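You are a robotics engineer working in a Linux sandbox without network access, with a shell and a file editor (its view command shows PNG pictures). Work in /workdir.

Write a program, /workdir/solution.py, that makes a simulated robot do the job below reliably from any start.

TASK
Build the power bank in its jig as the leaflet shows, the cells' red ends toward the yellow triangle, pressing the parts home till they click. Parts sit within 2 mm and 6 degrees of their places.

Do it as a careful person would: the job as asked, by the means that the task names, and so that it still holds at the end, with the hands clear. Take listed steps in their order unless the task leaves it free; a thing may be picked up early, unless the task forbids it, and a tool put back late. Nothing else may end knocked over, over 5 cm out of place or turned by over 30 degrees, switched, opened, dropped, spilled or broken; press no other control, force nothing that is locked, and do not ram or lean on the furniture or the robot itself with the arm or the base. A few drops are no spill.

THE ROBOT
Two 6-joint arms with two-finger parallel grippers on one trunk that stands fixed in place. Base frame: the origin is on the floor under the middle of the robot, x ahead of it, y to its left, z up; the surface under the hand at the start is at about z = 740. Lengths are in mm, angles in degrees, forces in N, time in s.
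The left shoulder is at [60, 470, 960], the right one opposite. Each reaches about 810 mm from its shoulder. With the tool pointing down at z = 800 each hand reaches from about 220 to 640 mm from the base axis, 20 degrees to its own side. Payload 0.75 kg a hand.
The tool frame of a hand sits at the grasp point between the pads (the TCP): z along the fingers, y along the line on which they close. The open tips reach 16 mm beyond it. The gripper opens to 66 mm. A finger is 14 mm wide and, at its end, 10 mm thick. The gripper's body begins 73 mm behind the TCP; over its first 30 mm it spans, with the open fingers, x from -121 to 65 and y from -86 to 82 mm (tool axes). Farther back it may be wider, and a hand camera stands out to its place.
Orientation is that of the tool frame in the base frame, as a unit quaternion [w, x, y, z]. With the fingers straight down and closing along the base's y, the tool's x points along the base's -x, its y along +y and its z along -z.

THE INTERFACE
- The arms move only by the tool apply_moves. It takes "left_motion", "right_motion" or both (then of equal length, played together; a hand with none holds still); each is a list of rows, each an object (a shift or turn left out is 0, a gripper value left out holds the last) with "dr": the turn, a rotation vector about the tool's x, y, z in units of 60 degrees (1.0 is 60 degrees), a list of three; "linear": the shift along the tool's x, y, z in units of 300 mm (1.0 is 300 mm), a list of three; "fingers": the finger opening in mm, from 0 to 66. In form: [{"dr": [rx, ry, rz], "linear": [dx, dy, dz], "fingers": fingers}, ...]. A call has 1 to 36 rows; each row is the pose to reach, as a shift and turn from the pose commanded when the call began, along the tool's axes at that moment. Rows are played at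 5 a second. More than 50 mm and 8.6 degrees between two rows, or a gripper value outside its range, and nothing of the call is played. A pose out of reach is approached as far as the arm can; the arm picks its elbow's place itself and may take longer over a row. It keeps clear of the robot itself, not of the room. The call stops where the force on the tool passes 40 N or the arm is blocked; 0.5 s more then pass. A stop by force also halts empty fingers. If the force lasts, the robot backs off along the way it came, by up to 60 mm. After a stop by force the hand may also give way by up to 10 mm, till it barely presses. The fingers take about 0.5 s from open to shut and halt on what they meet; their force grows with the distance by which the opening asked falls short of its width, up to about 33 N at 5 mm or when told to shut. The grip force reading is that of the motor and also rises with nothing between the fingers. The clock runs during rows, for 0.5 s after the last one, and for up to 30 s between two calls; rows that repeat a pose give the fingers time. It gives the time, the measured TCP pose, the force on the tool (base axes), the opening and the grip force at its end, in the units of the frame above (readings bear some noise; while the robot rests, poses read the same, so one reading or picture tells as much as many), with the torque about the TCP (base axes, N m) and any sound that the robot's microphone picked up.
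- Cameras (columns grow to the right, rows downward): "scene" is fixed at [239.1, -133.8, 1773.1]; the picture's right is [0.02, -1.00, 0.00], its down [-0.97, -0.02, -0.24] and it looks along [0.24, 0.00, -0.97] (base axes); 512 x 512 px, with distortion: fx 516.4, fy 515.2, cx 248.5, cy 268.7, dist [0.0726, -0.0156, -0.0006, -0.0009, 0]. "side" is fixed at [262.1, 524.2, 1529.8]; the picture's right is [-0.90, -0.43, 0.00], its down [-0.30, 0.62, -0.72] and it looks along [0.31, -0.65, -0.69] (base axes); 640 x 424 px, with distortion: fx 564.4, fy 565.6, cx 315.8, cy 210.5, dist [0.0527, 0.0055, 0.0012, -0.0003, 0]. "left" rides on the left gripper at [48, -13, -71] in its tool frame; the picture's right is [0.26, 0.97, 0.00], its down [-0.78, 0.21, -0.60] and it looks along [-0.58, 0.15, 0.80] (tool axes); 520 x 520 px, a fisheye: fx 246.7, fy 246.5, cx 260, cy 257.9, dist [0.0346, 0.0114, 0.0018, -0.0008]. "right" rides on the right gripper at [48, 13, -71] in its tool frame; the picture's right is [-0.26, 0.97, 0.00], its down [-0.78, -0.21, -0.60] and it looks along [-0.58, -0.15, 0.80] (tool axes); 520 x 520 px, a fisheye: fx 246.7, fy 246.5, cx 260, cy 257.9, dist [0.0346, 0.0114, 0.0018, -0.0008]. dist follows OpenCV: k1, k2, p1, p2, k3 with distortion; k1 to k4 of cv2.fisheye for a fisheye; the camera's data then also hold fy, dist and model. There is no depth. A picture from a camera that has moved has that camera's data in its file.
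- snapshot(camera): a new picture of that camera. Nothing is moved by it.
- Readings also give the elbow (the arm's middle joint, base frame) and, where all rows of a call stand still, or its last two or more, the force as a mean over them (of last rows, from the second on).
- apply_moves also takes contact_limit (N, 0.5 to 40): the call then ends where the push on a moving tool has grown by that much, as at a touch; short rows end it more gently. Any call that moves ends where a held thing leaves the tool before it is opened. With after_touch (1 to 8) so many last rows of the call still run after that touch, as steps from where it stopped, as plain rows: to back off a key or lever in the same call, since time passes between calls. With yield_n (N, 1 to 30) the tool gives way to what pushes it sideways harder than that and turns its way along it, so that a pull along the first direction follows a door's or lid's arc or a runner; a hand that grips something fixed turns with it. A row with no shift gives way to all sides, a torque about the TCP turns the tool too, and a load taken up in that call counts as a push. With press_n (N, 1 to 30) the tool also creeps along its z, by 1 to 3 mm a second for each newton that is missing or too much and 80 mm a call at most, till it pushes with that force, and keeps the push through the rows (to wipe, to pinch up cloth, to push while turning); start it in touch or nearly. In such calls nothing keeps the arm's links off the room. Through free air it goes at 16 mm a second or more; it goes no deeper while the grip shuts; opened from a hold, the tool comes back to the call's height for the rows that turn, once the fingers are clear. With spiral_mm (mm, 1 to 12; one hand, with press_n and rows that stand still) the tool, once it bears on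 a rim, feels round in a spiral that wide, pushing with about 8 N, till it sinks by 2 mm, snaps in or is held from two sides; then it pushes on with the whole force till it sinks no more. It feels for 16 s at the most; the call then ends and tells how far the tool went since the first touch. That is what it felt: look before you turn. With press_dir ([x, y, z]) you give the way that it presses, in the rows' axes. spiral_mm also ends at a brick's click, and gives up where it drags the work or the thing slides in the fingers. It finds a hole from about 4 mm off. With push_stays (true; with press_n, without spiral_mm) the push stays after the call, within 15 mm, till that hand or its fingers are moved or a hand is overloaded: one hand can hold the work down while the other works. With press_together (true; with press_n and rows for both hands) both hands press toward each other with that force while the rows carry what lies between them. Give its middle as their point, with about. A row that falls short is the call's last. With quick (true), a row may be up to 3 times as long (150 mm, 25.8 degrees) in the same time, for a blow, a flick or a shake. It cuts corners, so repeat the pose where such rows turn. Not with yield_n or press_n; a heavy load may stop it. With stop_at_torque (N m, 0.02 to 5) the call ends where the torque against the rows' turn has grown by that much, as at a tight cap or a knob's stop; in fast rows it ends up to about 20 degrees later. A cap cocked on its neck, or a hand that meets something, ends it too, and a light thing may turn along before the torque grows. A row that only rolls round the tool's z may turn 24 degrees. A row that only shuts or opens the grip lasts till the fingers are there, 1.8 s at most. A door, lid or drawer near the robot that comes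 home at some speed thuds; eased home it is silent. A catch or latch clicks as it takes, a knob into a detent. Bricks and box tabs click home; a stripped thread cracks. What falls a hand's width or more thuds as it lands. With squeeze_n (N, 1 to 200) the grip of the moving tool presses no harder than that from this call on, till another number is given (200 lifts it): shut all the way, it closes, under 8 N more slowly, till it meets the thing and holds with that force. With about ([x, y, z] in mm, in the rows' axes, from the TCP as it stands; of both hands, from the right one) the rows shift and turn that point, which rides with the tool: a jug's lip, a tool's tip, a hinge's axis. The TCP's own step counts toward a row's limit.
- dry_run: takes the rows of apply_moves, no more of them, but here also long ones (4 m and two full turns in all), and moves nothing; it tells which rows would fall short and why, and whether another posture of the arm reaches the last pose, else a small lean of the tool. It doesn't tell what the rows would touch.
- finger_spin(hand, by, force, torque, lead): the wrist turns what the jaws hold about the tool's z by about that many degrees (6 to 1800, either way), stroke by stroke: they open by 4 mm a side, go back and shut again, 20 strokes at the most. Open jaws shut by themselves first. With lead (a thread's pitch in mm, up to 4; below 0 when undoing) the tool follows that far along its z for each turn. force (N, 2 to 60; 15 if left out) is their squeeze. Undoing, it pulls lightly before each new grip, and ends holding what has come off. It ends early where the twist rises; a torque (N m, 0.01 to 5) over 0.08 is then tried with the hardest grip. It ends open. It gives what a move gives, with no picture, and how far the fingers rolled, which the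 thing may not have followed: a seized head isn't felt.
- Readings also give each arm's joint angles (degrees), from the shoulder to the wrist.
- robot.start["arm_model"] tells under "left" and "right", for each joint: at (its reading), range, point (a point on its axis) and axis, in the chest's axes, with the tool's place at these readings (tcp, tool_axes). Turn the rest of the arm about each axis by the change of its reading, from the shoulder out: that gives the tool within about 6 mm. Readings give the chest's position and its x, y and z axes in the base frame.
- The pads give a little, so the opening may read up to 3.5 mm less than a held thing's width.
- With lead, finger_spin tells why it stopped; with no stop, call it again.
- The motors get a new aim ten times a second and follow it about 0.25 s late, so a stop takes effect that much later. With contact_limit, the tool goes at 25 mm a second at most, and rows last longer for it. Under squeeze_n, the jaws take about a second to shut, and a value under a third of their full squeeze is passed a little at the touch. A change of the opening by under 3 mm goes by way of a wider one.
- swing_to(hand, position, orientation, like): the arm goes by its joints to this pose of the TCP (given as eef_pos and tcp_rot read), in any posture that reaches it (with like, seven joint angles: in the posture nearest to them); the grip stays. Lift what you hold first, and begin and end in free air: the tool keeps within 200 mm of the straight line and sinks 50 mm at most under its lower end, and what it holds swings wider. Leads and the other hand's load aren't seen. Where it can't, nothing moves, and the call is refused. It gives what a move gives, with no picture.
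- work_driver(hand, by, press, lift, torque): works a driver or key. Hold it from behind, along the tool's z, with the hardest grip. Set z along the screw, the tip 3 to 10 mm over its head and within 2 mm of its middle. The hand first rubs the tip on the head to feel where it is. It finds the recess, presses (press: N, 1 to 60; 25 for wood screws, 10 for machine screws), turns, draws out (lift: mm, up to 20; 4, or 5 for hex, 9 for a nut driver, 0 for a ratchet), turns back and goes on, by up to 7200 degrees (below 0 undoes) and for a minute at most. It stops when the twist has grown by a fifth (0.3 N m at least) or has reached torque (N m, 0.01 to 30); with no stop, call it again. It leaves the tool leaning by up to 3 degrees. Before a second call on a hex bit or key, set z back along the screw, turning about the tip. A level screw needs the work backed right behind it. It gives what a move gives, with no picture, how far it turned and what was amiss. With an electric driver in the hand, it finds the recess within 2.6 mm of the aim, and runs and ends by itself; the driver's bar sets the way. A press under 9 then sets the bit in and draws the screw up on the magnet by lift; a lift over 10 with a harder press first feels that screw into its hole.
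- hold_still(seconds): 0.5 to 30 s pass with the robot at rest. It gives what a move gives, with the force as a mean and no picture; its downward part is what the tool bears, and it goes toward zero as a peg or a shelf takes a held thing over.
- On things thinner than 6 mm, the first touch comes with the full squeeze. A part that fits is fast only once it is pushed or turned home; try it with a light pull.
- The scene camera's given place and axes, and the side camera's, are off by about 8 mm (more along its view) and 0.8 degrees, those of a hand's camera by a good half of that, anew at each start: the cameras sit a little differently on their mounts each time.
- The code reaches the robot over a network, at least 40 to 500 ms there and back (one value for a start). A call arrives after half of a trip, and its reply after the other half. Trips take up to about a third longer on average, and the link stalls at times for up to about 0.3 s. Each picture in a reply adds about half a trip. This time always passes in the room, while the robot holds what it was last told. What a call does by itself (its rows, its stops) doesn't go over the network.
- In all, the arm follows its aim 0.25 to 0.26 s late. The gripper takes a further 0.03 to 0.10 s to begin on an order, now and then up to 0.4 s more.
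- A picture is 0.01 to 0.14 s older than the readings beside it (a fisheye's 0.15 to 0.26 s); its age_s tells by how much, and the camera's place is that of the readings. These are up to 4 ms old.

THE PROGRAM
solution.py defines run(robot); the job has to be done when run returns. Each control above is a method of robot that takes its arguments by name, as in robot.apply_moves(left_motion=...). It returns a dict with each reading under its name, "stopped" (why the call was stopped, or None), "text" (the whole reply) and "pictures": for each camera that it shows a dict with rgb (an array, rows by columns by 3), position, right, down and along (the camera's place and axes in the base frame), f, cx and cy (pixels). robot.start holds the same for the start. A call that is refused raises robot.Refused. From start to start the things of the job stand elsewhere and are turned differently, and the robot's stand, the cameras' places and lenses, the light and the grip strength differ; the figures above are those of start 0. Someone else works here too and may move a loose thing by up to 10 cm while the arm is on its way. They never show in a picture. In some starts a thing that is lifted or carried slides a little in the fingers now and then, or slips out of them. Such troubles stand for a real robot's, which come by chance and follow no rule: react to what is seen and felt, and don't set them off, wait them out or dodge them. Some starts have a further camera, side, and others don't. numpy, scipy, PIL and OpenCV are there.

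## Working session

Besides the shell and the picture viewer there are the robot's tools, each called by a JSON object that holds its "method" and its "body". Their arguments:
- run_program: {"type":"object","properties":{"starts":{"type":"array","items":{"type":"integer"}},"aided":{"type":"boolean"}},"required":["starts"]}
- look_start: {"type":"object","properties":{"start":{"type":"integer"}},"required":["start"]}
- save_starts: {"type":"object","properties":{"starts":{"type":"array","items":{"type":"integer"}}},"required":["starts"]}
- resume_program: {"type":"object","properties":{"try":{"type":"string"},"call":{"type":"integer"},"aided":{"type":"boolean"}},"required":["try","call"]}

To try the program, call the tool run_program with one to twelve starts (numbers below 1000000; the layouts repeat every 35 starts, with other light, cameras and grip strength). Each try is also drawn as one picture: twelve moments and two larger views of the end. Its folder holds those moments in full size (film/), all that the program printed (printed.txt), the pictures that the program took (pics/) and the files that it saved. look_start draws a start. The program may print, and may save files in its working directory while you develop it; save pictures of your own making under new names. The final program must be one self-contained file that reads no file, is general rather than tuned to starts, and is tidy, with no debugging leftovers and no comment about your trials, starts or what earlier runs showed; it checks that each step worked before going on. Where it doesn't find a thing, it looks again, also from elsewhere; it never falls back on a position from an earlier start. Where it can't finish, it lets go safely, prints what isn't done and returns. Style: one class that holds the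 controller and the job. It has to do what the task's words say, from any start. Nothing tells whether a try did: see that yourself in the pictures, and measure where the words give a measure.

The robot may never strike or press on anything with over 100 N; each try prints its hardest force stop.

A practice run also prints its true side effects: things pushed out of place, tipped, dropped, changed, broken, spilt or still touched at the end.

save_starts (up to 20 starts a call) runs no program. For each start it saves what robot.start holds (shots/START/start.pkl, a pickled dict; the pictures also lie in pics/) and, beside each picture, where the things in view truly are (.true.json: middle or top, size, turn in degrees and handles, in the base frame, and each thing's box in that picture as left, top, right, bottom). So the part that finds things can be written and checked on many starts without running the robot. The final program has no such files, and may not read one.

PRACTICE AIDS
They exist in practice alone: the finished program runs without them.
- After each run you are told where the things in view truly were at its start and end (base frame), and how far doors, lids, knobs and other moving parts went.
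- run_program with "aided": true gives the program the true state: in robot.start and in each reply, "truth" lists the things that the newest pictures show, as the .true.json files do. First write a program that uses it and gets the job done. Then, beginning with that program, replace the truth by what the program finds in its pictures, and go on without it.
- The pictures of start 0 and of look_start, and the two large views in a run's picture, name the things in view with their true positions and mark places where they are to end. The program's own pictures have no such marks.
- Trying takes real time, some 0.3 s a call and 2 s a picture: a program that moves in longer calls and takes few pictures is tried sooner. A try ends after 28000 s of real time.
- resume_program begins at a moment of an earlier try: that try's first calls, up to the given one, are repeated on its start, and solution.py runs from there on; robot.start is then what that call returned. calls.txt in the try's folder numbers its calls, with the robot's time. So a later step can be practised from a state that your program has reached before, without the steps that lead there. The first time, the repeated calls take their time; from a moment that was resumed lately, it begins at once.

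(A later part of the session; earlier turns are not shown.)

View /workdir/v/a.png

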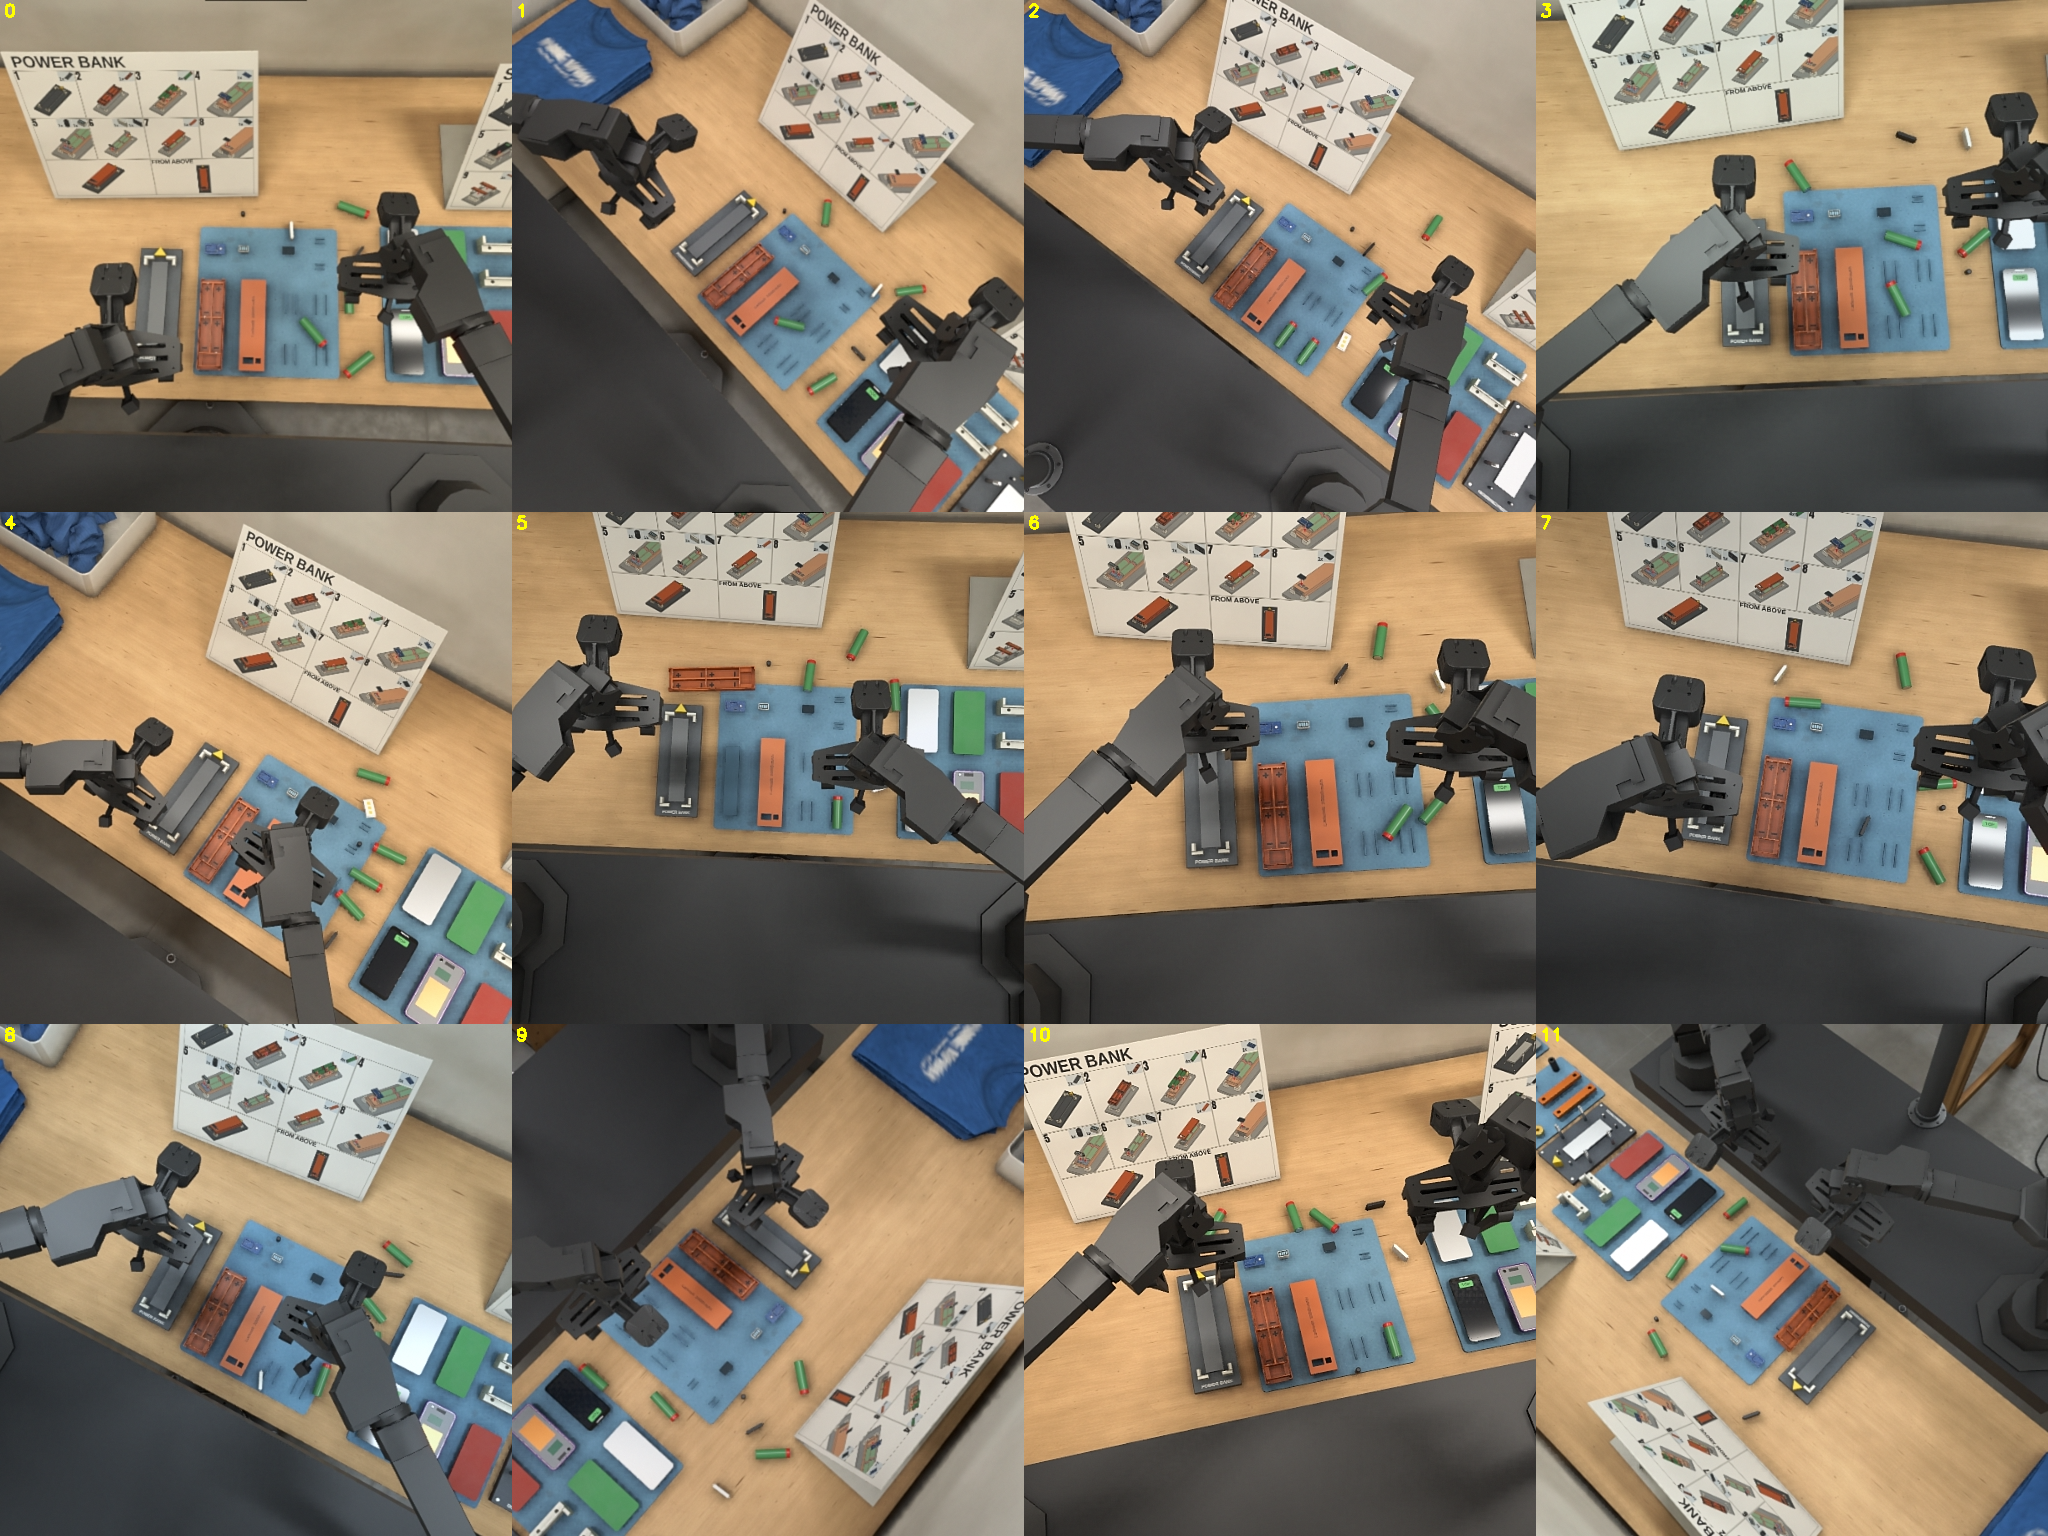

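View /workdir/v/b.png

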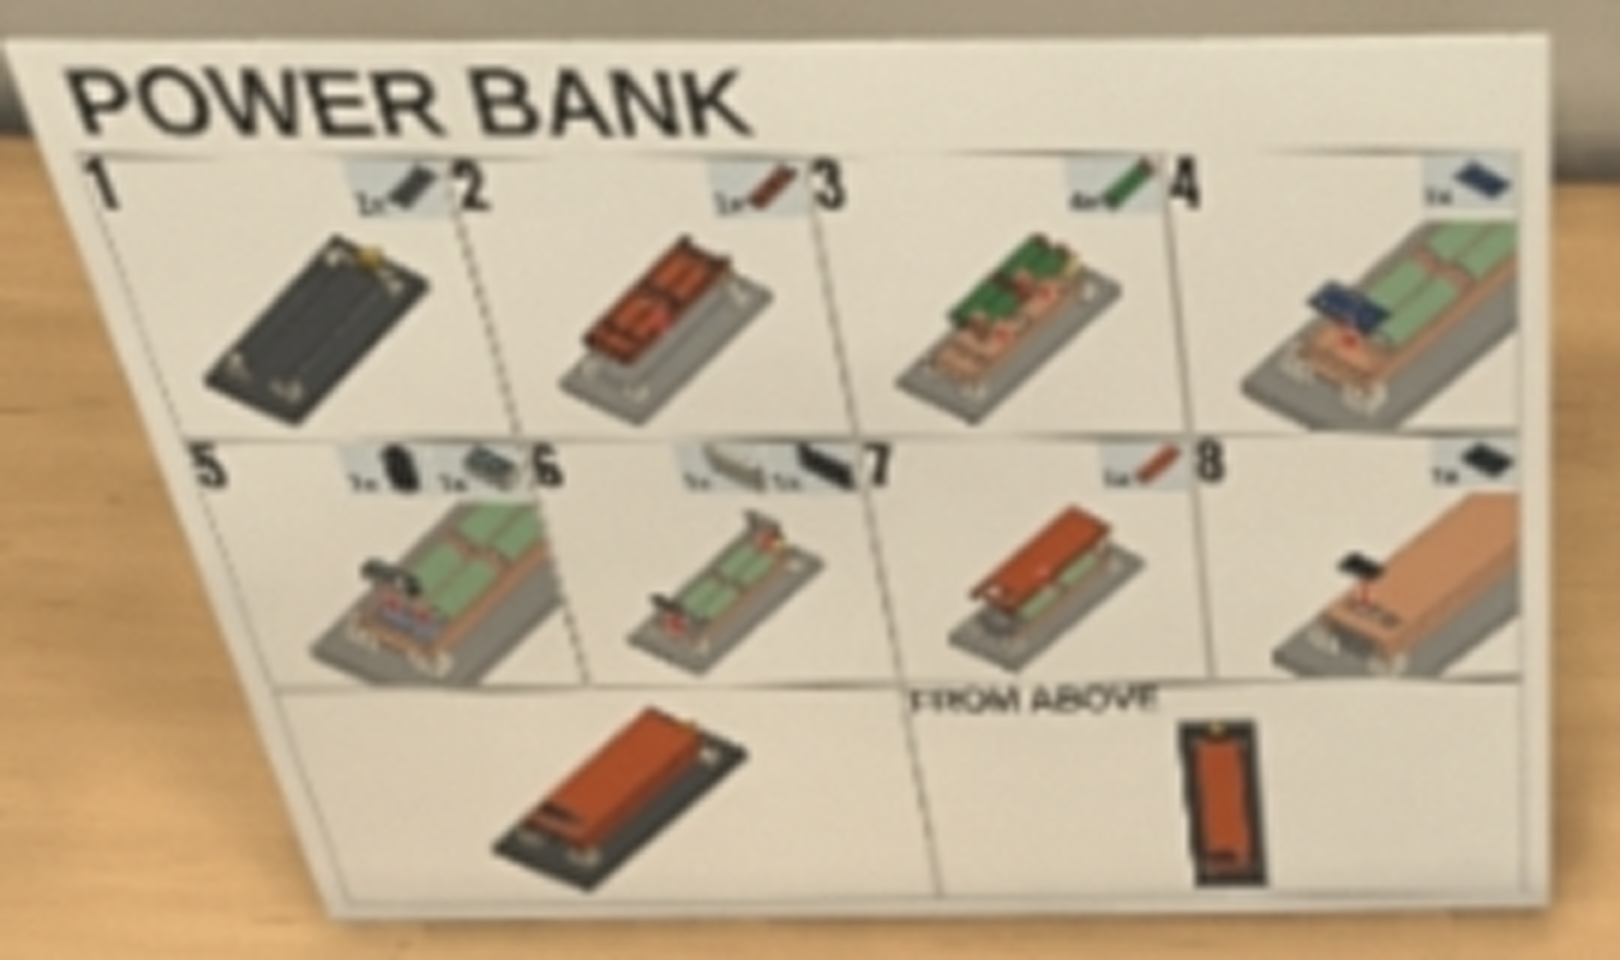

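```bash
cd /workdir; cat > tab.py <<'E'
import json,glob,pickle,numpy as np
for s in range(35):
    th={}
    for f in glob.glob(f'shots/{s}/pics/*.true.json'):
        for t in json.load(open(f))['things']:
            th[(t['name'],tuple(t['centre']))]=t
    d=pickle.load(open(f'shots/{s}/start.pkl','rb'))
    print('==',s,d['left_eef_pos'],d['right_eef_pos'],'scene',d['pictures']['scene']['position'],round(d['pictures']['scene']['f']),'side' in d['pictures'] and d['pictures']['side']['position'], d['arm_model']['left']['point'][1], d['chest position'])
    o=[]
    for k in sorted(th):
        t=th[k]
        if any(w in t['name'] for w in ['shell','cell','charge','power b','window','panel','jig']):
            ex={a:b for a,b in t.items() if a not in('name','centre','size','yaw','tilt','foot_top_z','box')}
            o.append(f"{t['name'][:12]} {[int(c) for c in t['centre']]} y{t['yaw']:.0f}"+(f" T{t['tilt']} {t['size']}" if t['tilt'] else '')+(str(ex) if ex else ''))
    print('   ','; '.join(o))
E
python3 tab.py
```

```text
== 0 [288.7, 27.1, 1037.3] [397.9, -321.3, 985.9] scene [ 239.1 -133.8 1773.1] 516 [ 262.1  524.2 1529.8] [60.0, 470.0, 0.0] [0.0, 0.1, 960.0]
    charge board [530, -57, 755] y-90; charge indic [530, -115, 758] y-90; indicator wi [530, -205, 755] y-90; lithium cell [308, -341, 749] y39; lithium cell [367, -254, 754] y131; lithium cell [438, -325, 749] y-89; lithium cell [622, -338, 749] y160; lower shell [378, -57, 760] y-90; port panel [526, -345, 749] y-34; power bank p [430, -165, 751] y-90; power button [608, -111, 747] y-110; torch panel [571, -211, 754] y-177; upper shell [378, -137, 759] y-90
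== 1 [285.6, 49.7, 1054.2] [405.5, -403.7, 1082.1] scene [ 182.  -329.  1742.6] 467 [ 552.4  453.4 1549.7] [60.0, 470.0, 0.0] [0.1, 0.0, 959.9]
    charge board [524, -60, 755] y-90; charge indic [524, -118, 758] y-90; indicator wi [523, -208, 755] y-90; lithium cell [341, -350, 749] y77; lithium cell [379, -214, 754] y33; lithium cell [626, -343, 749] y-126; lithium cell [628, -85, 749] y-52; lower shell [372, -59, 760] y-90; port panel [441, -358, 749] y-92; power bank j [415, 50, 753] y-90; power button [561, -13, 747] y172; torch panel [569, -293, 754] y7; upper shell [372, -139, 759] y-90
== 2 [348.0, 66.7, 1003.2] [373.5, -368.0, 985.3] scene [ 172.4 -259.1 1785.6] 467 [-266.5  464.7 1863.1] [60.0, 470.0, 0.0] [0.0, 0.1, 960.0]
    charge board [480, -57, 755] y-90; charge indic [480, -115, 758] y-90; indicator wi [480, -205, 755] y-90; lithium cell [274, -271, 754] y-90; lithium cell [274, -211, 754] y-90; lithium cell [487, -301, 754] y-102; lithium cell [679, -330, 749] y92; lower shell [328, -57, 760] y-90; port panel [546, -244, 752] y175 T8 [39.0, 6.0, 19.0]; power bank j [365, 50, 753] y-90; torch panel [342, -322, 743] y10 T90 [39.0, 6.0, 19.0]; upper shell [328, -137, 759] y-90
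== 3 [343.9, 84.1, 1019.4] [405.9, -245.8, 1009.9] scene [ 221.8   20.8 1771.2] 578 [  83.5  663.6 1330. ] [60.0, 470.0, 0.0] [-0.1, 0.1, 960.0]
    charge board [480, -7, 755] y-90; charge indic [480, -65, 758] y-90; indicator wi [480, -155, 755] y-90; lithium cell [323, -169, 754] y-67; lithium cell [417, -311, 749] y38 T56 [18.0, 65.0, 18.0]; lithium cell [427, -185, 754] y159; lithium cell [556, -3, 752] y-60 T5 [18.0, 65.0, 18.0]; lower shell [328, -7, 760] y-90; port panel [621, -206, 749] y65; power bank j [365, 100, 753] y-90; power bank p [380, -115, 751] y-90; power button [366, -297, 747] y-50; torch panel [612, -315, 749] y-172; upper shell [328, -87, 759] y-90
== 4 [346.6, 70.8, 977.7] [366.1, -203.1, 1030.2] scene [ 157.5 -283.4 2064.7] 705 [ 142.7 -642.4 1497.3] [60.0, 470.0, 0.0] [-0.0, -0.0, 960.1]
    charge board [580, -57, 755] y-90; charge indic [580, -115, 758] y-90; indicator wi [580, -205, 755] y-90; lithium cell [455, -321, 752] y-14 T6 [18.0, 65.0, 18.0]; lithium cell [513, -322, 752] y-177 T6 [18.0, 65.0, 18.0]; lithium cell [582, -334, 752] y8 T5 [18.0, 65.0, 18.0]; lithium cell [703, -230, 749] y-165; lower shell [428, -57, 760] y-90; port panel [380, -326, 749] y-5; power bank j [465, 50, 753] y-90; power bank p [480, -165, 751] y-90; power button [566, -277, 752] y73; torch panel [642, -257, 746] y40 T96 [39.0, 6.0, 19.0]; upper shell [428, -137, 759] y-90
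== 5 [388.3, 242.8, 1025.9] [332.9, -120.4, 994.2] scene [ 252.4   23.8 1794.6] 518 [  34.5 -897.2 1679.1] [60.0, 470.0, 0.0] [-0.2, -0.1, 960.1]
    charge board [480, 93, 755] y-90; charge indic [480, 35, 758] y-90; indicator wi [480, -55, 755] y-90; lithium cell [274, -121, 754] y-90; lithium cell [516, -231, 749] y95 T108 [18.0, 65.0, 18.0]; lithium cell [549, -55, 752] y-96 T6 [18.0, 65.0, 18.0]; lithium cell [618, -150, 749] y65; lower shell [535, 143, 751] y3 T6 [48.0, 176.0, 14.0]; port panel [375, -194, 749] y-154; power bank j [365, 200, 753] y-90; power bank p [380, -15, 751] y-90; power button [573, 29, 747] y-30; torch panel [326, -206, 749] y110; upper shell [328, 13, 759] y-90
== 6 [377.2, 181.5, 985.1] [335.0, -113.9, 1015.1] scene [ 151.   93. 1763.] 620 [ 547.1 -625.4 1435.1] [60.0, 470.0, 0.0] [0.1, 0.0, 959.9]
    charge board [480, 93, 755] y-90; charge indic [480, 35, 758] y-90; indicator wi [480, -55, 755] y-90; lithium cell [303, -107, 754] y50 T72 [18.0, 65.0, 18.0]; lithium cell [325, -170, 752] y-136 T8 [18.0, 65.0, 18.0]; lithium cell [474, -200, 749] y121; lithium cell [629, -112, 749] y-103; lower shell [328, 93, 760] y-90; port panel [572, -38, 749] y-38; power bank j [365, 200, 753] y-90; power bank p [380, -15, 751] y-90; power button [441, -78, 752] y34; torch panel [546, -205, 749] y15; upper shell [328, 13, 759] y-90
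== 7 [277.8, 83.8, 1069.7] [348.8, -231.9, 1080.3] scene [ 206.9  -43.5 1759.5] 576 [ 275.   620.1 1454.2] [60.0, 470.0, 0.0] [0.1, 0.0, 959.9]
    charge board [480, -7, 755] y-90; charge indic [480, -65, 758] y-90; indicator wi [480, -155, 755] y-90; lithium cell [267, -294, 749] y-55; lithium cell [409, -289, 749] y-168; lithium cell [523, -35, 754] y3; lithium cell [610, -208, 749] y-74; lower shell [328, -7, 760] y-90; port panel [317, -171, 754] y163; power bank j [365, 100, 753] y-90; power bank p [380, -115, 751] y-90; power button [369, -303, 747] y116; torch panel [571, 13, 749] y153; upper shell [328, -87, 759] y-90
== 8 [368.2, 198.2, 993.8] [342.6, -88.8, 1000.1] scene [ 257.3  -14.6 1756.8] 501 [ 253.7 -575.6 1502.8] [60.0, 470.0, 0.0] [-0.1, 0.1, 960.1]
    charge board [480, 93, 755] y-90; charge indic [480, 35, 758] y-90; indicator wi [480, -55, 755] y-90; lithium cell [307, -152, 754] y-83; lithium cell [412, -220, 749] y116 T11 [18.0, 65.0, 18.0]; lithium cell [479, -179, 752] y-23 T5 [18.0, 65.0, 18.0]; lithium cell [602, -175, 749] y-15; lower shell [328, 93, 760] y-90; port panel [560, -187, 749] y110; power bank j [365, 200, 753] y-90; power bank p [380, -15, 751] y-90; power button [518, 51, 752] y-104; torch panel [251, -47, 754] y24; upper shell [328, 13, 759] y-90
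== 9 [379.8, 176.0, 992.0] [328.8, -130.8, 1042.6] scene [ 681.3 -199.9 2069. ] 686 [ -473.4 -1499.   2103.1] [60.0, 470.0, 0.0] [-0.0, -0.0, 960.1]
    charge board [480, 93, 755] y-90; charge indic [480, 35, 758] y-90; indicator wi [480, -55, 755] y-90; lithium cell [297, -234, 749] y-90 T131 [18.0, 65.0, 18.0]; lithium cell [439, -186, 749] y-96; lithium cell [602, 28, 749] y-129; lithium cell [653, -119, 749] y-47; lower shell [328, 93, 760] y-90; port panel [597, -106, 749] y70; power bank j [365, 200, 753] y-90; power bank p [380, -15, 751] y-90; power button [541, -74, 747] y60; torch panel [624, -231, 749] y-175; upper shell [328, 13, 759] y-90
== 10 [342.5, 89.2, 1015.5] [332.4, -254.5, 1053.7] scene [  21.8   35.6 1737.2] 566 [ 576.  -508.7 1606.7] [60.0, 470.0, 0.0] [-0.0, 0.0, 960.0]
    charge board [480, -7, 755] y-90; charge indic [480, -65, 758] y-90; indicator wi [480, -155, 755] y-90; lithium cell [274, -221, 754] y-90; lithium cell [538, -159, 753] y123 T8 [18.0, 65.0, 18.0]; lithium cell [560, -104, 752] y-86 T5 [18.0, 65.0, 18.0]; lithium cell [578, 52, 749] y-127; lower shell [328, -7, 760] y-90; port panel [552, -267, 749] y92; power bank j [365, 100, 753] y-90; power bank p [380, -115, 751] y-90; power button [233, -147, 752] y-15; torch panel [441, -285, 749] y-150; upper shell [328, -87, 759] y-90
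== 11 [263.4, 121.1, 1084.9] [267.7, -111.8, 1065.5] scene [ 698.6  380.6 2059.4] 617 [ 219.9  780.6 1457.3] [60.0, 470.0, 0.0] [0.1, 0.0, 960.0]
    charge board [480, 93, 755] y-90; charge indic [480, 35, 758] y-90; indicator wi [480, -55, 755] y-90; lithium cell [245, -194, 749] y-94; lithium cell [324, -118, 754] y34; lithium cell [444, -186, 749] y103; lithium cell [597, -86, 749] y163 T16 [18.0, 65.0, 18.0]; lower shell [332, 113, 758] y92 T24 [48.0, 176.0, 14.0]; port panel [573, 170, 749] y-29; power bank j [365, 200, 753] y-90; power bank p [380, -15, 751] y-90; power button [561, -130, 747] y37; torch panel [425, -74, 754] y93; upper shell [328, 13, 759] y-90
== 12 [325.4, 139.2, 1007.4] [328.5, -131.5, 991.0] scene [ 572.5  162.5 1778.7] 456 [ 216.3  868.7 1343.5] [60.0, 470.0, 0.0] [0.2, 0.2, 960.1]
    charge board [480, 93, 755] y-90; charge indic [480, 35, 758] y-90; indicator wi [480, -55, 755] y-90; lithium cell [263, -164, 753] y135 T9 [18.0, 65.0, 18.0]; lithium cell [274, -61, 754] y-90; lithium cell [598, -56, 749] y150 T2 [18.0, 65.0, 18.0]; lithium cell [600, -178, 749] y63; lower shell [328, 93, 760] y-90; port panel [474, -161, 753] y-101 T12 [39.0, 6.0, 19.0]; power bank j [365, 200, 753] y-90; power bank p [380, -15, 751] y-90; power button [427, -215, 747] y104; torch panel [295, -100, 754] y-34; upper shell [328, 13, 759] y-90
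== 13 [344.1, 83.1, 989.3] [435.3, -301.4, 1018.0] scene [ 155.1   34.2 1741.1] 643 [ 671.5  525.5 1439.7] [60.0, 470.0, 0.0] [-0.0, -0.0, 960.0]
    charge board [480, -57, 755] y-90; charge indic [480, -115, 758] y-90; indicator wi [480, -205, 755] y-90; lithium cell [340, -343, 749] y61; lithium cell [417, -212, 754] y142; lithium cell [501, -341, 749] y-100; lithium cell [598, -137, 749] y-137 T162 [18.0, 65.0, 18.0]; lower shell [328, -57, 760] y-90; port panel [519, -100, 754] y93; power bank j [365, 50, 753] y-90; power bank p [380, -165, 751] y-90; power button [551, 25, 747] y156; torch panel [695, -322, 749] y-74; upper shell [328, -137, 759] y-90
== 14 [312.1, 166.8, 1059.3] [388.7, -153.0, 979.4] scene [ 246.4  -51.8 1752.8] 494 [ 740.8  420.2 1579.3] [60.0, 470.0, 0.0] [-0.0, 0.1, 959.9]
    charge board [480, 93, 755] y-90; charge indic [480, 35, 758] y-90; indicator wi [480, -55, 755] y-90; lithium cell [274, -61, 754] y-90; lithium cell [403, -161, 753] y-15 T8 [18.0, 65.0, 18.0]; lithium cell [516, 10, 754] y-1; lithium cell [613, -158, 749] y18; lower shell [328, 93, 760] y-90; port panel [549, -140, 752] y-19 T11 [39.0, 6.0, 19.0]; power bank j [365, 200, 753] y-90; power bank p [380, -15, 751] y-90; power button [580, 18, 747] y-176; torch panel [287, -167, 752] y64 T10 [39.0, 6.0, 19.0]; upper shell [328, 13, 759] y-90
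== 15 [346.9, 71.4, 1026.6] [350.1, -229.2, 1072.7] scene [ -78.9   18.7 2034.4] 705 [  -20.7 -1040.1  1527.1] [60.0, 470.0, 0.0] [-0.2, 0.1, 959.8]
    charge board [480, -57, 755] y-90; charge indic [480, -115, 758] y-90; indicator wi [480, -205, 755] y-90; lithium cell [393, -319, 753] y163 T6 [18.0, 65.0, 18.0]; lithium cell [425, -231, 754] y-90; lithium cell [523, -225, 754] y-164; lithium cell [640, -284, 749] y172; lower shell [328, -57, 760] y-90; port panel [566, -53, 749] y-52; power bank j [365, 50, 753] y-90; power bank p [380, -165, 751] y-90; power button [640, -188, 747] y145; torch panel [286, -356, 749] y-127; upper shell [328, -137, 759] y-90
== 16 [381.9, 170.4, 985.6] [319.6, -152.3, 1050.5] scene [ 127.6   64.  1735.4] 513 [-446.   713.6 1540.1] [60.0, 470.0, 0.0] [0.1, 0.1, 960.1]
    charge board [467, 87, 755] y-91; charge indic [466, 29, 758] y-91; indicator wi [464, -60, 755] y-91; lithium cell [243, -123, 755] y94 T2 [18.0, 65.0, 18.0]; lithium cell [258, -63, 754] y-91; lithium cell [422, -199, 749] y107; lithium cell [609, -109, 749] y-155; lower shell [315, 90, 760] y-91; port panel [541, -42, 749] y-113; power bank j [365, 200, 753] y-90; power bank l [682, 249, 873] y-82; power bank p [365, -19, 751] y-91; power button [532, -186, 747] y-134; torch panel [421, -49, 754] y149; upper shell [313, 10, 759] y-91
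== 17 [353.6, 10.4, 981.0] [443.4, -404.3, 989.0] scene [ 259.9   -9.5 1790. ] 635 [ 787.4  507.1 1895.8] [60.0, 470.0, 0.0] [0.1, -0.1, 960.0]
    charge board [530, -107, 755] y-90; charge indic [530, -165, 758] y-90; indicator wi [530, -255, 755] y-90; lithium cell [320, -225, 754] y-102 T90 [18.0, 65.0, 18.0]; lithium cell [356, -254, 754] y169 T126 [18.0, 65.0, 18.0]; lithium cell [422, -321, 754] y-90; lithium cell [646, -396, 749] y-128; lower shell [378, -107, 760] y-90; port panel [361, -411, 749] y-165; power bank j [415, 0, 753] y-90; power button [529, -406, 747] y-167; torch panel [451, -369, 752] y107 T9 [39.0, 6.0, 19.0]; upper shell [378, -187, 759] y-90
== 18 [353.0, 20.8, 953.8] [372.2, -260.6, 1015.7] scene [ 160.5  -25.5 1739.2] 482 [ 168.8 -737.8 1407. ] [60.0, 470.0, 0.0] [-0.1, -0.0, 960.1]
    charge board [530, -57, 755] y-90; charge indic [530, -115, 758] y-90; indicator wi [530, -205, 755] y-90; lithium cell [297, -255, 754] y-29 T12 [18.0, 65.0, 18.0]; lithium cell [348, -342, 749] y52; lithium cell [600, -288, 752] y-86 T6 [18.0, 65.0, 18.0]; lithium cell [733, -205, 749] y-19; lower shell [378, -57, 760] y-90; port panel [432, -322, 752] y99 T8 [39.0, 6.0, 19.0]; power bank j [415, 50, 753] y-90; power bank p [430, -165, 751] y-90; power button [725, -297, 747] y-158; torch panel [616, -353, 749] y-164; upper shell [378, -137, 759] y-90
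== 19 [345.2, 79.4, 987.0] [310.2, -171.7, 1060.3] scene [ 702.3  -88.8 1760. ] 479 [-109.6 -926.2 2188.5] [60.0, 470.0, 0.0] [-0.1, 0.2, 960.1]
    charge board [480, -7, 755] y-90; charge indic [480, -65, 758] y-90; indicator wi [480, -155, 755] y-90; lithium cell [329, -298, 749] y72; lithium cell [344, -221, 754] y3 T1 [18.0, 65.0, 18.0]; lithium cell [629, -189, 749] y179; lithium cell [719, -242, 749] y-142; lower shell [328, -7, 760] y-90; port panel [435, -189, 754] y-169; power bank j [365, 100, 753] y-90; power bank p [380, -115, 751] y-90; power button [599, 67, 747] y-59; torch panel [401, -282, 749] y33; upper shell [328, -87, 759] y-90
== 20 [320.1, 151.6, 1045.8] [341.2, -93.4, 1027.2] scene [ 617.7  299.9 1715. ] 501 [ 260.2  726.5 1433. ] [60.0, 470.0, 0.0] [0.0, 0.2, 959.9]
    charge board [480, 93, 755] y-90; charge indic [480, 35, 758] y-90; indicator wi [480, -55, 755] y-90; lithium cell [269, -199, 749] y72; lithium cell [310, -89, 754] y-19 T173 [18.0, 65.0, 18.0]; lithium cell [340, -193, 749] y0; lithium cell [548, 148, 749] y80; lower shell [346, 89, 760] y-90; port panel [443, -185, 749] y-34; power bank j [365, 200, 753] y-90; power bank p [380, -15, 751] y-90; power button [518, -111, 752] y-38; torch panel [687, -169, 749] y20; upper shell [328, 13, 759] y-90
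== 21 [272.5, 99.3, 1071.7] [420.7, -297.8, 1024.7] scene [ 288.9  -26.8 1779.1] 556 [ 189.4 -820.5 1206.5] [60.0, 470.0, 0.0] [-0.0, -0.0, 959.9]
    charge board [480, -7, 755] y-90; charge indic [480, -65, 758] y-90; indicator wi [480, -155, 755] y-90; lithium cell [274, -221, 754] y-90; lithium cell [274, -161, 754] y-90; lithium cell [338, -284, 752] y-154 T5 [18.0, 65.0, 18.0]; lithium cell [556, -184, 752] y73 T5 [18.0, 65.0, 18.0]; lower shell [328, -7, 760] y-90; port panel [392, -189, 754] y37; power button [459, -305, 747] y-153; torch panel [693, -192, 749] y-128; upper shell [328, -87, 759] y-90
== 22 [360.2, 213.1, 1043.1] [344.2, -82.5, 1024.0] scene [ 183.5  141.9 1762. ] 492 [ 770.5  499.2 1571.3] [60.0, 470.0, 0.0] [0.0, 0.0, 959.8]
    charge board [480, 93, 755] y-90; charge indic [480, 35, 758] y-90; indicator wi [480, -55, 755] y-90; lithium cell [325, -140, 754] y44; lithium cell [394, -190, 749] y-152; lithium cell [557, -179, 749] y-97; lithium cell [652, -110, 749] y98; lower shell [328, 93, 760] y-90; port panel [441, 30, 754] y88; power bank j [365, 200, 753] y-90; power bank p [380, -15, 751] y-90; power button [291, -198, 747] y-69; torch panel [547, 72, 752] y0 T8 [39.0, 6.0, 19.0]; upper shell [328, 13, 759] y-90
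== 23 [343.5, 85.6, 983.8] [419.6, -312.6, 1056.7] scene [ 232.5 -175.4 1772.4] 441 [ 320.6  699.8 1362.7] [60.0, 470.0, 0.0] [-0.1, -0.0, 960.0]
    charge board [530, -57, 755] y-90; charge indic [530, -115, 758] y-90; indicator wi [530, -205, 755] y-90; lithium cell [324, -304, 754] y109; lithium cell [361, -235, 754] y102; lithium cell [568, -137, 754] y-7; lithium cell [635, -304, 749] y179 T60 [18.0, 65.0, 18.0]; lower shell [378, -57, 760] y-90; port panel [675, -201, 749] y-21; power bank j [415, 50, 753] y-90; power bank p [430, -165, 751] y-90; power button [623, -37, 747] y-27; torch panel [430, -192, 754] y159; upper shell [378, -137, 759] y-90
== 24 [390.0, 150.5, 954.8] [269.6, -107.1, 1071.5] scene [-104.6  134.7 2049.7] 705 [-213.  -478.5 1365.4] [60.0, 470.0, 0.0] [-0.0, -0.0, 960.0]
    charge board [480, 43, 755] y-90; charge indic [480, -15, 758] y-90; indicator wi [480, -105, 755] y-90; lithium cell [329, -131, 754] y-96 T124 [18.0, 65.0, 18.0]; lithium cell [357, -244, 749] y-148; lithium cell [559, 12, 752] y-86 T5 [18.0, 65.0, 18.0]; lithium cell [640, -245, 749] y-139; lower shell [328, 43, 760] y-90; port panel [271, -262, 749] y-29; power bank j [365, 150, 753] y-90; power bank l [744, 136, 873] y-95; power bank p [380, -65, 751] y-90; power button [425, -191, 752] y71; torch panel [547, -147, 744] y120 T90 [39.0, 6.0, 19.0]; upper shell [328, -37, 759] y-90
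== 25 [321.1, 150.0, 1021.5] [341.5, -91.6, 1026.5] scene [ 514.6 -194.2 2126. ] 596 [ 153.   764.  1475.9] [60.0, 470.0, 0.0] [0.0, 0.1, 959.9]
    charge board [480, 93, 755] y-90; charge indic [480, 35, 758] y-90; indicator wi [480, -55, 755] y-90; lithium cell [241, -202, 749] y110; lithium cell [368, -85, 754] y-98 T89 [18.0, 65.0, 18.0]; lithium cell [570, -203, 749] y-108; lithium cell [586, -80, 749] y166 T68 [18.0, 65.0, 18.0]; lower shell [328, 93, 760] y-90; port panel [360, -167, 746] y-51 T96 [39.0, 6.0, 19.0]; power bank j [365, 200, 753] y-90; power bank p [380, -15, 751] y-90; power button [539, -141, 744] y-98 T90 [9.0, 9.0, 15.0]; torch panel [236, -119, 754] y-103; upper shell [328, 13, 759] y-90
== 26 [370.3, 194.9, 976.9] [276.4, -87.4, 1058.2] scene [ 138.7  169.8 1748.8] 560 [ 279.5  807.4 1363.1] [60.0, 470.0, 0.0] [-0.1, -0.1, 960.0]
    charge board [480, 93, 755] y-90; charge indic [480, 35, 758] y-90; indicator wi [480, -55, 755] y-90; lithium cell [346, -104, 754] y123; lithium cell [605, 52, 749] y177; lithium cell [606, -200, 749] y61; lithium cell [670, -78, 749] y112; lower shell [328, 93, 760] y-90; port panel [537, 2, 753] y13 T12 [39.0, 6.0, 19.0]; power bank j [365, 200, 753] y-90; power bank p [380, -15, 751] y-90; power button [424, -37, 752] y-19; torch panel [516, -60, 754] y-93; upper shell [328, 13, 759] y-90
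== 27 [353.2, 19.2, 977.4] [409.9, -387.6, 1044.8] scene [ 146.4 -116.2 1776.5] 551 [ 690.   555.1 1425.2] [60.0, 470.0, 0.0] [-0.0, -0.0, 959.9]
    charge board [480, -57, 755] y-90; charge indic [480, -115, 758] y-90; indicator wi [480, -205, 755] y-90; lithium cell [271, -342, 749] y-68; lithium cell [316, -256, 754] y154; lithium cell [527, -82, 754] y-152; lithium cell [600, -225, 749] y-81; lower shell [328, -57, 760] y-90; port panel [540, -313, 749] y65; power bank j [365, 50, 753] y-90; power bank p [380, -165, 751] y-90; power button [589, -351, 747] y-30; torch panel [360, -356, 749] y-29; upper shell [328, -137, 759] y-90
== 28 [352.7, 29.8, 1016.3] [336.6, -248.1, 1081.3] scene [ 767.6 -386.  2061.1] 604 [  -84.2 -1043.3  1559.3] [60.0, 470.0, 0.0] [-0.2, 0.0, 959.8]
    charge board [530, -57, 755] y-90; charge indic [530, -115, 758] y-90; indicator wi [530, -205, 755] y-90; lithium cell [311, -345, 749] y84; lithium cell [398, -329, 752] y-17 T5 [18.0, 65.0, 18.0]; lithium cell [426, -233, 754] y-85 T110 [18.0, 65.0, 18.0]; lithium cell [466, -332, 752] y23 T5 [18.0, 65.0, 18.0]; lower shell [378, -57, 760] y-90; port panel [678, -241, 749] y6; power bank j [415, 50, 753] y-90; power bank p [430, -165, 751] y-90; power button [711, -302, 747] y-51; torch panel [648, -105, 749] y-85; upper shell [378, -137, 759] y-90
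== 29 [351.1, 42.2, 1005.2] [359.5, -353.5, 1019.3] scene [ 250.2 -207.4 1793.3] 416 [ 768.2 -927.7 1738.9] [60.0, 470.0, 0.0] [0.1, -0.2, 960.0]
    charge board [480, -57, 755] y-90; charge indic [480, -115, 758] y-90; indicator wi [480, -205, 755] y-90; lithium cell [269, -345, 749] y149; lithium cell [442, -48, 754] y4; lithium cell [588, -11, 749] y23; lithium cell [671, -264, 749] y117; lower shell [328, -57, 760] y-90; port panel [582, -367, 749] y-4; power bank j [365, 50, 753] y-90; power button [434, -252, 752] y-149; torch panel [368, -351, 749] y23; upper shell [328, -137, 759] y-90
== 30 [287.9, 37.0, 1066.0] [393.0, -386.7, 1016.8] scene [ 127.4  -33.9 1759.8] 466 [  -88.4 -1358.5  1841.4] [60.0, 470.0, 0.0] [0.1, 0.0, 959.9]
    charge board [480, -57, 755] y-90; charge indic [480, -115, 758] y-90; indicator wi [480, -205, 755] y-90; lithium cell [275, -304, 754] y105; lithium cell [311, -228, 754] y11; lithium cell [372, -271, 754] y-90; lithium cell [522, -168, 754] y159; lower shell [328, -57, 760] y-90; port panel [711, -212, 749] y-146; power button [359, -336, 747] y-150; torch panel [552, -354, 749] y63; upper shell [328, -137, 759] y-90
== 31 [272.8, 98.1, 1070.6] [375.3, -184.1, 993.6] scene [ 155.    37.7 1749.8] 565 [ 633.9  494.5 1469.7] [60.0, 470.0, 0.0] [0.0, -0.1, 960.0]
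    charge board [480, -7, 755] y-90; charge indic [480, -65, 758] y-90; indicator wi [480, -155, 755] y-90; lithium cell [274, -221, 754] y-90; lithium cell [318, -302, 749] y85 T36 [18.0, 65.0, 18.0]; lithium cell [337, -279, 749] y-92 T144 [18.0, 65.0, 18.0]; lithium cell [491, -296, 749] y23; lower shell [328, -7, 760] y-90; port panel [568, -157, 749] y47; power bank j [365, 100, 753] y-90; power bank p [380, -115, 751] y-90; power button [635, -261, 747] y-1; torch panel [415, -284, 749] y-16; upper shell [328, -87, 759] y-90
== 32 [325.5, 140.1, 993.3] [394.3, -138.4, 975.9] scene [  87.2  151.  2064.7] 705 [ 652.6  462.  1548.6] [60.0, 470.0, 0.0] [-0.0, -0.1, 960.1]
    charge board [480, 93, 755] y-90; charge indic [480, 35, 758] y-90; indicator wi [480, -55, 755] y-90; lithium cell [443, -46, 754] y-172; lithium cell [447, -162, 753] y-14 T8 [18.0, 65.0, 18.0]; lithium cell [481, -87, 754] y-89 T108 [18.0, 65.0, 18.0]; lithium cell [601, -185, 749] y158; lower shell [328, 93, 760] y-90; port panel [543, 24, 752] y157 T9 [39.0, 6.0, 19.0]; power bank j [365, 200, 753] y-90; power bank p [380, -15, 751] y-90; power button [305, -69, 752] y-169; torch panel [541, -163, 749] y-4; upper shell [328, 13, 759] y-90
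== 33 [321.0, 149.8, 1041.9] [265.9, -116.8, 1075.2] scene [ 538.9   86.4 1760.8] 438 [ 259.  -758.7 1379.1] [60.0, 470.0, 0.0] [0.0, -0.1, 959.8]
    charge board [480, -7, 755] y-90; charge indic [480, -65, 758] y-90; indicator wi [480, -155, 755] y-90; lithium cell [325, -316, 749] y54 T126 [18.0, 65.0, 18.0]; lithium cell [328, -133, 754] y-89; lithium cell [573, -26, 749] y172; lithium cell [594, -269, 749] y155; lower shell [328, -7, 760] y-90; port panel [523, 87, 749] y-75; power bank j [365, 100, 753] y-90; power bank p [380, -115, 751] y-90; power button [431, -303, 747] y-100; torch panel [350, -189, 754] y34; upper shell [328, -87, 759] y-90
== 34 [281.0, 73.0, 1064.7] [396.5, -249.4, 1010.6] scene [  94.8  -54.3 2087.8] 705 [ 702.8  411.7 1517.4] [60.0, 470.0, 0.0] [-0.1, 0.3, 959.9]
    charge board [530, -57, 755] y-90; charge indic [530, -115, 758] y-90; indicator wi [530, -205, 755] y-90; lithium cell [324, -271, 754] y-90; lithium cell [324, -211, 754] y-90; lithium cell [387, -300, 754] y-177; lithium cell [455, -345, 749] y-150; lower shell [378, -57, 760] y-90; port panel [496, -14, 749] y4; power bank j [415, 50, 753] y-90; power bank p [430, -165, 751] y-90; power button [628, -183, 747] y-53; torch panel [335, -347, 749] y49; upper shell [378, -137, 759] y-90
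```

{"method": "look_start", "body": {"start": 5}}

```text
clock: 0.0
left_eef_pos: [388.3, 242.8, 1025.9]
left_tcp_rot: [-0.004, 0.001, 1.0, 0.004]
left_force: [-1.1, 0.1, -0.3]
left_moment: [-0.05, 0.0, 0.02]
left_finger_gap: 65.9
left_grasp_force: 0.1
left_joint angles: [34.7, 8.3, 0.0, 86.0, 0.0, 86.4, 34.6]
left_elbow: [145.3, 413.9, 1247.5]
right_eef_pos: [332.9, -120.4, 994.2]
right_tcp_rot: [-0.004, 0.0, 1.0, -0.005]
right_force: [-0.1, -0.3, 0.0]
right_moment: [-0.01, -0.01, 0.03]
right_finger_gap: 65.9
right_grasp_force: 0.1
right_joint angles: [52.0, 17.8, 0.0, 78.6, 0.1, 84.4, 51.9]
right_elbow: [152.4, -352.0, 1225.4]
chest position: [-0.2, -0.1, 960.1]
chest axes: [[1.0, -0.0002, 0.0], [0.0002, 1.0, 0.0], [0.0, 0.0, 1.0]]
pictures: runs/003_start5/pics/000_scene.png, runs/003_start5/pics/000_right.png, runs/003_start5/pics/000_left.png, runs/003_start5/pics/000_side.png
```

```bash
cd /workdir; python3 -c "
import json,glob
seen=set()
for f in sorted(glob.glob('shots/*/pics/*.true.json')):
    for t in json.load(open(f))['things']:
        if t['name'] not in seen:
            seen.add(t['name']); print(t)
"; python3 -c "import cv2,scipy,numpy,sys;print(cv2.__version__,scipy.__version__,numpy.__version__,sys.version)"; pip list 2>/dev/null; which gcc g++ cc clang; lscpu | head -20
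```

```text
{'name': 'lower shell', 'centre': [378.0, -57.0, 760.0], 'size': [48.0, 176.0, 14.0], 'yaw': -90.0, 'tilt': 0, 'foot_top_z': [753.0, 766.0], 'box': [173, 118, 227, 233]}
{'name': 'upper shell', 'centre': [378.0, -137.0, 759.0], 'size': [48.0, 176.0, 11.0], 'yaw': -90.0, 'tilt': 0, 'foot_top_z': [753.0, 764.0], 'box': [129, 105, 175, 203]}
{'name': 'lithium cell', 'centre': [308.0, -341.0, 749.0], 'size': [18.0, 65.0, 18.0], 'yaw': 39.0, 'tilt': 0, 'foot_top_z': [740.0, 758.0], 'box': [36, 88, 72, 124]}
{'name': 'charge board', 'centre': [530.0, -57.0, 755.0], 'size': [40.0, 22.0, 5.0], 'yaw': -90.0, 'tilt': 0, 'foot_top_z': [753.0, 758.0], 'box': [172, 247, 194, 262]}
{'name': 'charge indicator', 'centre': [530.0, -115.0, 758.0], 'size': [20.0, 12.0, 10.0], 'yaw': -90.0, 'tilt': 0, 'foot_top_z': [753.0, 763.0]}
{'name': 'power button', 'centre': [608.0, -111.0, 747.0], 'size': [9.0, 9.0, 15.0], 'yaw': -110.0, 'tilt': 0, 'foot_top_z': [740.0, 755.0]}
{'name': 'indicator window', 'centre': [530.0, -205.0, 755.0], 'size': [25.0, 17.0, 3.0], 'yaw': -90.0, 'tilt': 0, 'foot_top_z': [753.0, 756.0]}
{'name': 'port panel', 'centre': [526.0, -345.0, 749.0], 'size': [39.0, 6.0, 19.0], 'yaw': -34.0, 'tilt': 0, 'foot_top_z': [740.0, 759.0], 'box': [52, 207, 64, 221]}
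{'name': 'torch panel', 'centre': [571.0, -211.0, 754.0], 'size': [39.0, 6.0, 19.0], 'yaw': -177.0, 'tilt': 0, 'foot_top_z': [745.0, 764.0]}
{'name': 'replacement screen', 'centre': [355.0, -433.0, 754.0], 'size': [57.0, 125.0, 2.0], 'yaw': -90.0, 'tilt': 0, 'foot_top_z': [753.0, 755.0], 'box': [-13, 75, 53, 173]}
{'name': 'pressure plate', 'centre': [515.0, -433.0, 757.0], 'size': [60.0, 128.0, 8.0], 'yaw': -90.0, 'tilt': 0, 'foot_top_z': [753.0, 761.0], 'box': [6, 164, 47, 229]}
{'name': 'power bank parts board', 'centre': [430.0, -165.0, 751.0], 'size': [280.0, 300.0, 23.0], 'yaw': -90.0, 'tilt': 0, 'foot_top_z': [740.0, 763.0], 'box': [48, 64, 237, 274]}
{'name': 'purple phone', 'centre': [355.0, -525.0, 757.0], 'size': [60.0, 128.0, 8.0], 'yaw': -90.0, 'tilt': 0, 'foot_top_z': [753.0, 761.0], 'box': [-30, 75, 25, 167]}
{'name': 'power bank jig', 'centre': [415.0, 50.0, 753.0], 'size': [84.0, 228.0, 27.0], 'yaw': -90.0, 'tilt': 0, 'foot_top_z': [740.0, 767.0], 'box': [202, 139, 278, 270]}
{'name': 'power bank leaflet', 'centre': [682.0, 249.0, 873.0], 'size': [420.0, 193.0, 265.0], 'yaw': -82.0, 'tilt': 0, 'foot_top_z': [740.0, 1005.0], 'box': [101, 263, 405, 450]}
{'name': 'phone board', 'centre': [435.0, -575.0, 746.0], 'size': [266.0, 314.0, 13.0], 'yaw': -90.0, 'tilt': 0, 'foot_top_z': [740.0, 753.0], 'box': [-37, 78, 44, 227]}
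{'name': 'foam pad', 'centre': [465.0, -475.0, 755.0], 'size': [60.0, 128.0, 5.0], 'yaw': -90.0, 'tilt': 0, 'foot_top_z': [753.0, 758.0], 'box': [-28, 151, 18, 222]}
4.12.0 1.16.1 2.3.5 3.13.15 (main, Aug  5 2026, 12:25:43) [GCC 15.3.0]which: no gcc in (/usr/local/sbin:/usr/local/bin:/usr/sbin:/usr/bin:/sbin:/bin)
which: no g++ in (/usr/local/sbin:/usr/local/bin:/usr/sbin:/usr/bin:/sbin:/bin)
which: no cc in (/usr/local/sbin:/usr/local/bin:/usr/sbin:/usr/bin:/sbin:/bin)
which: no clang in (/usr/local/sbin:/usr/local/bin:/usr/sbin:/usr/bin:/sbin:/bin)
bash: lscpu: command not found
```

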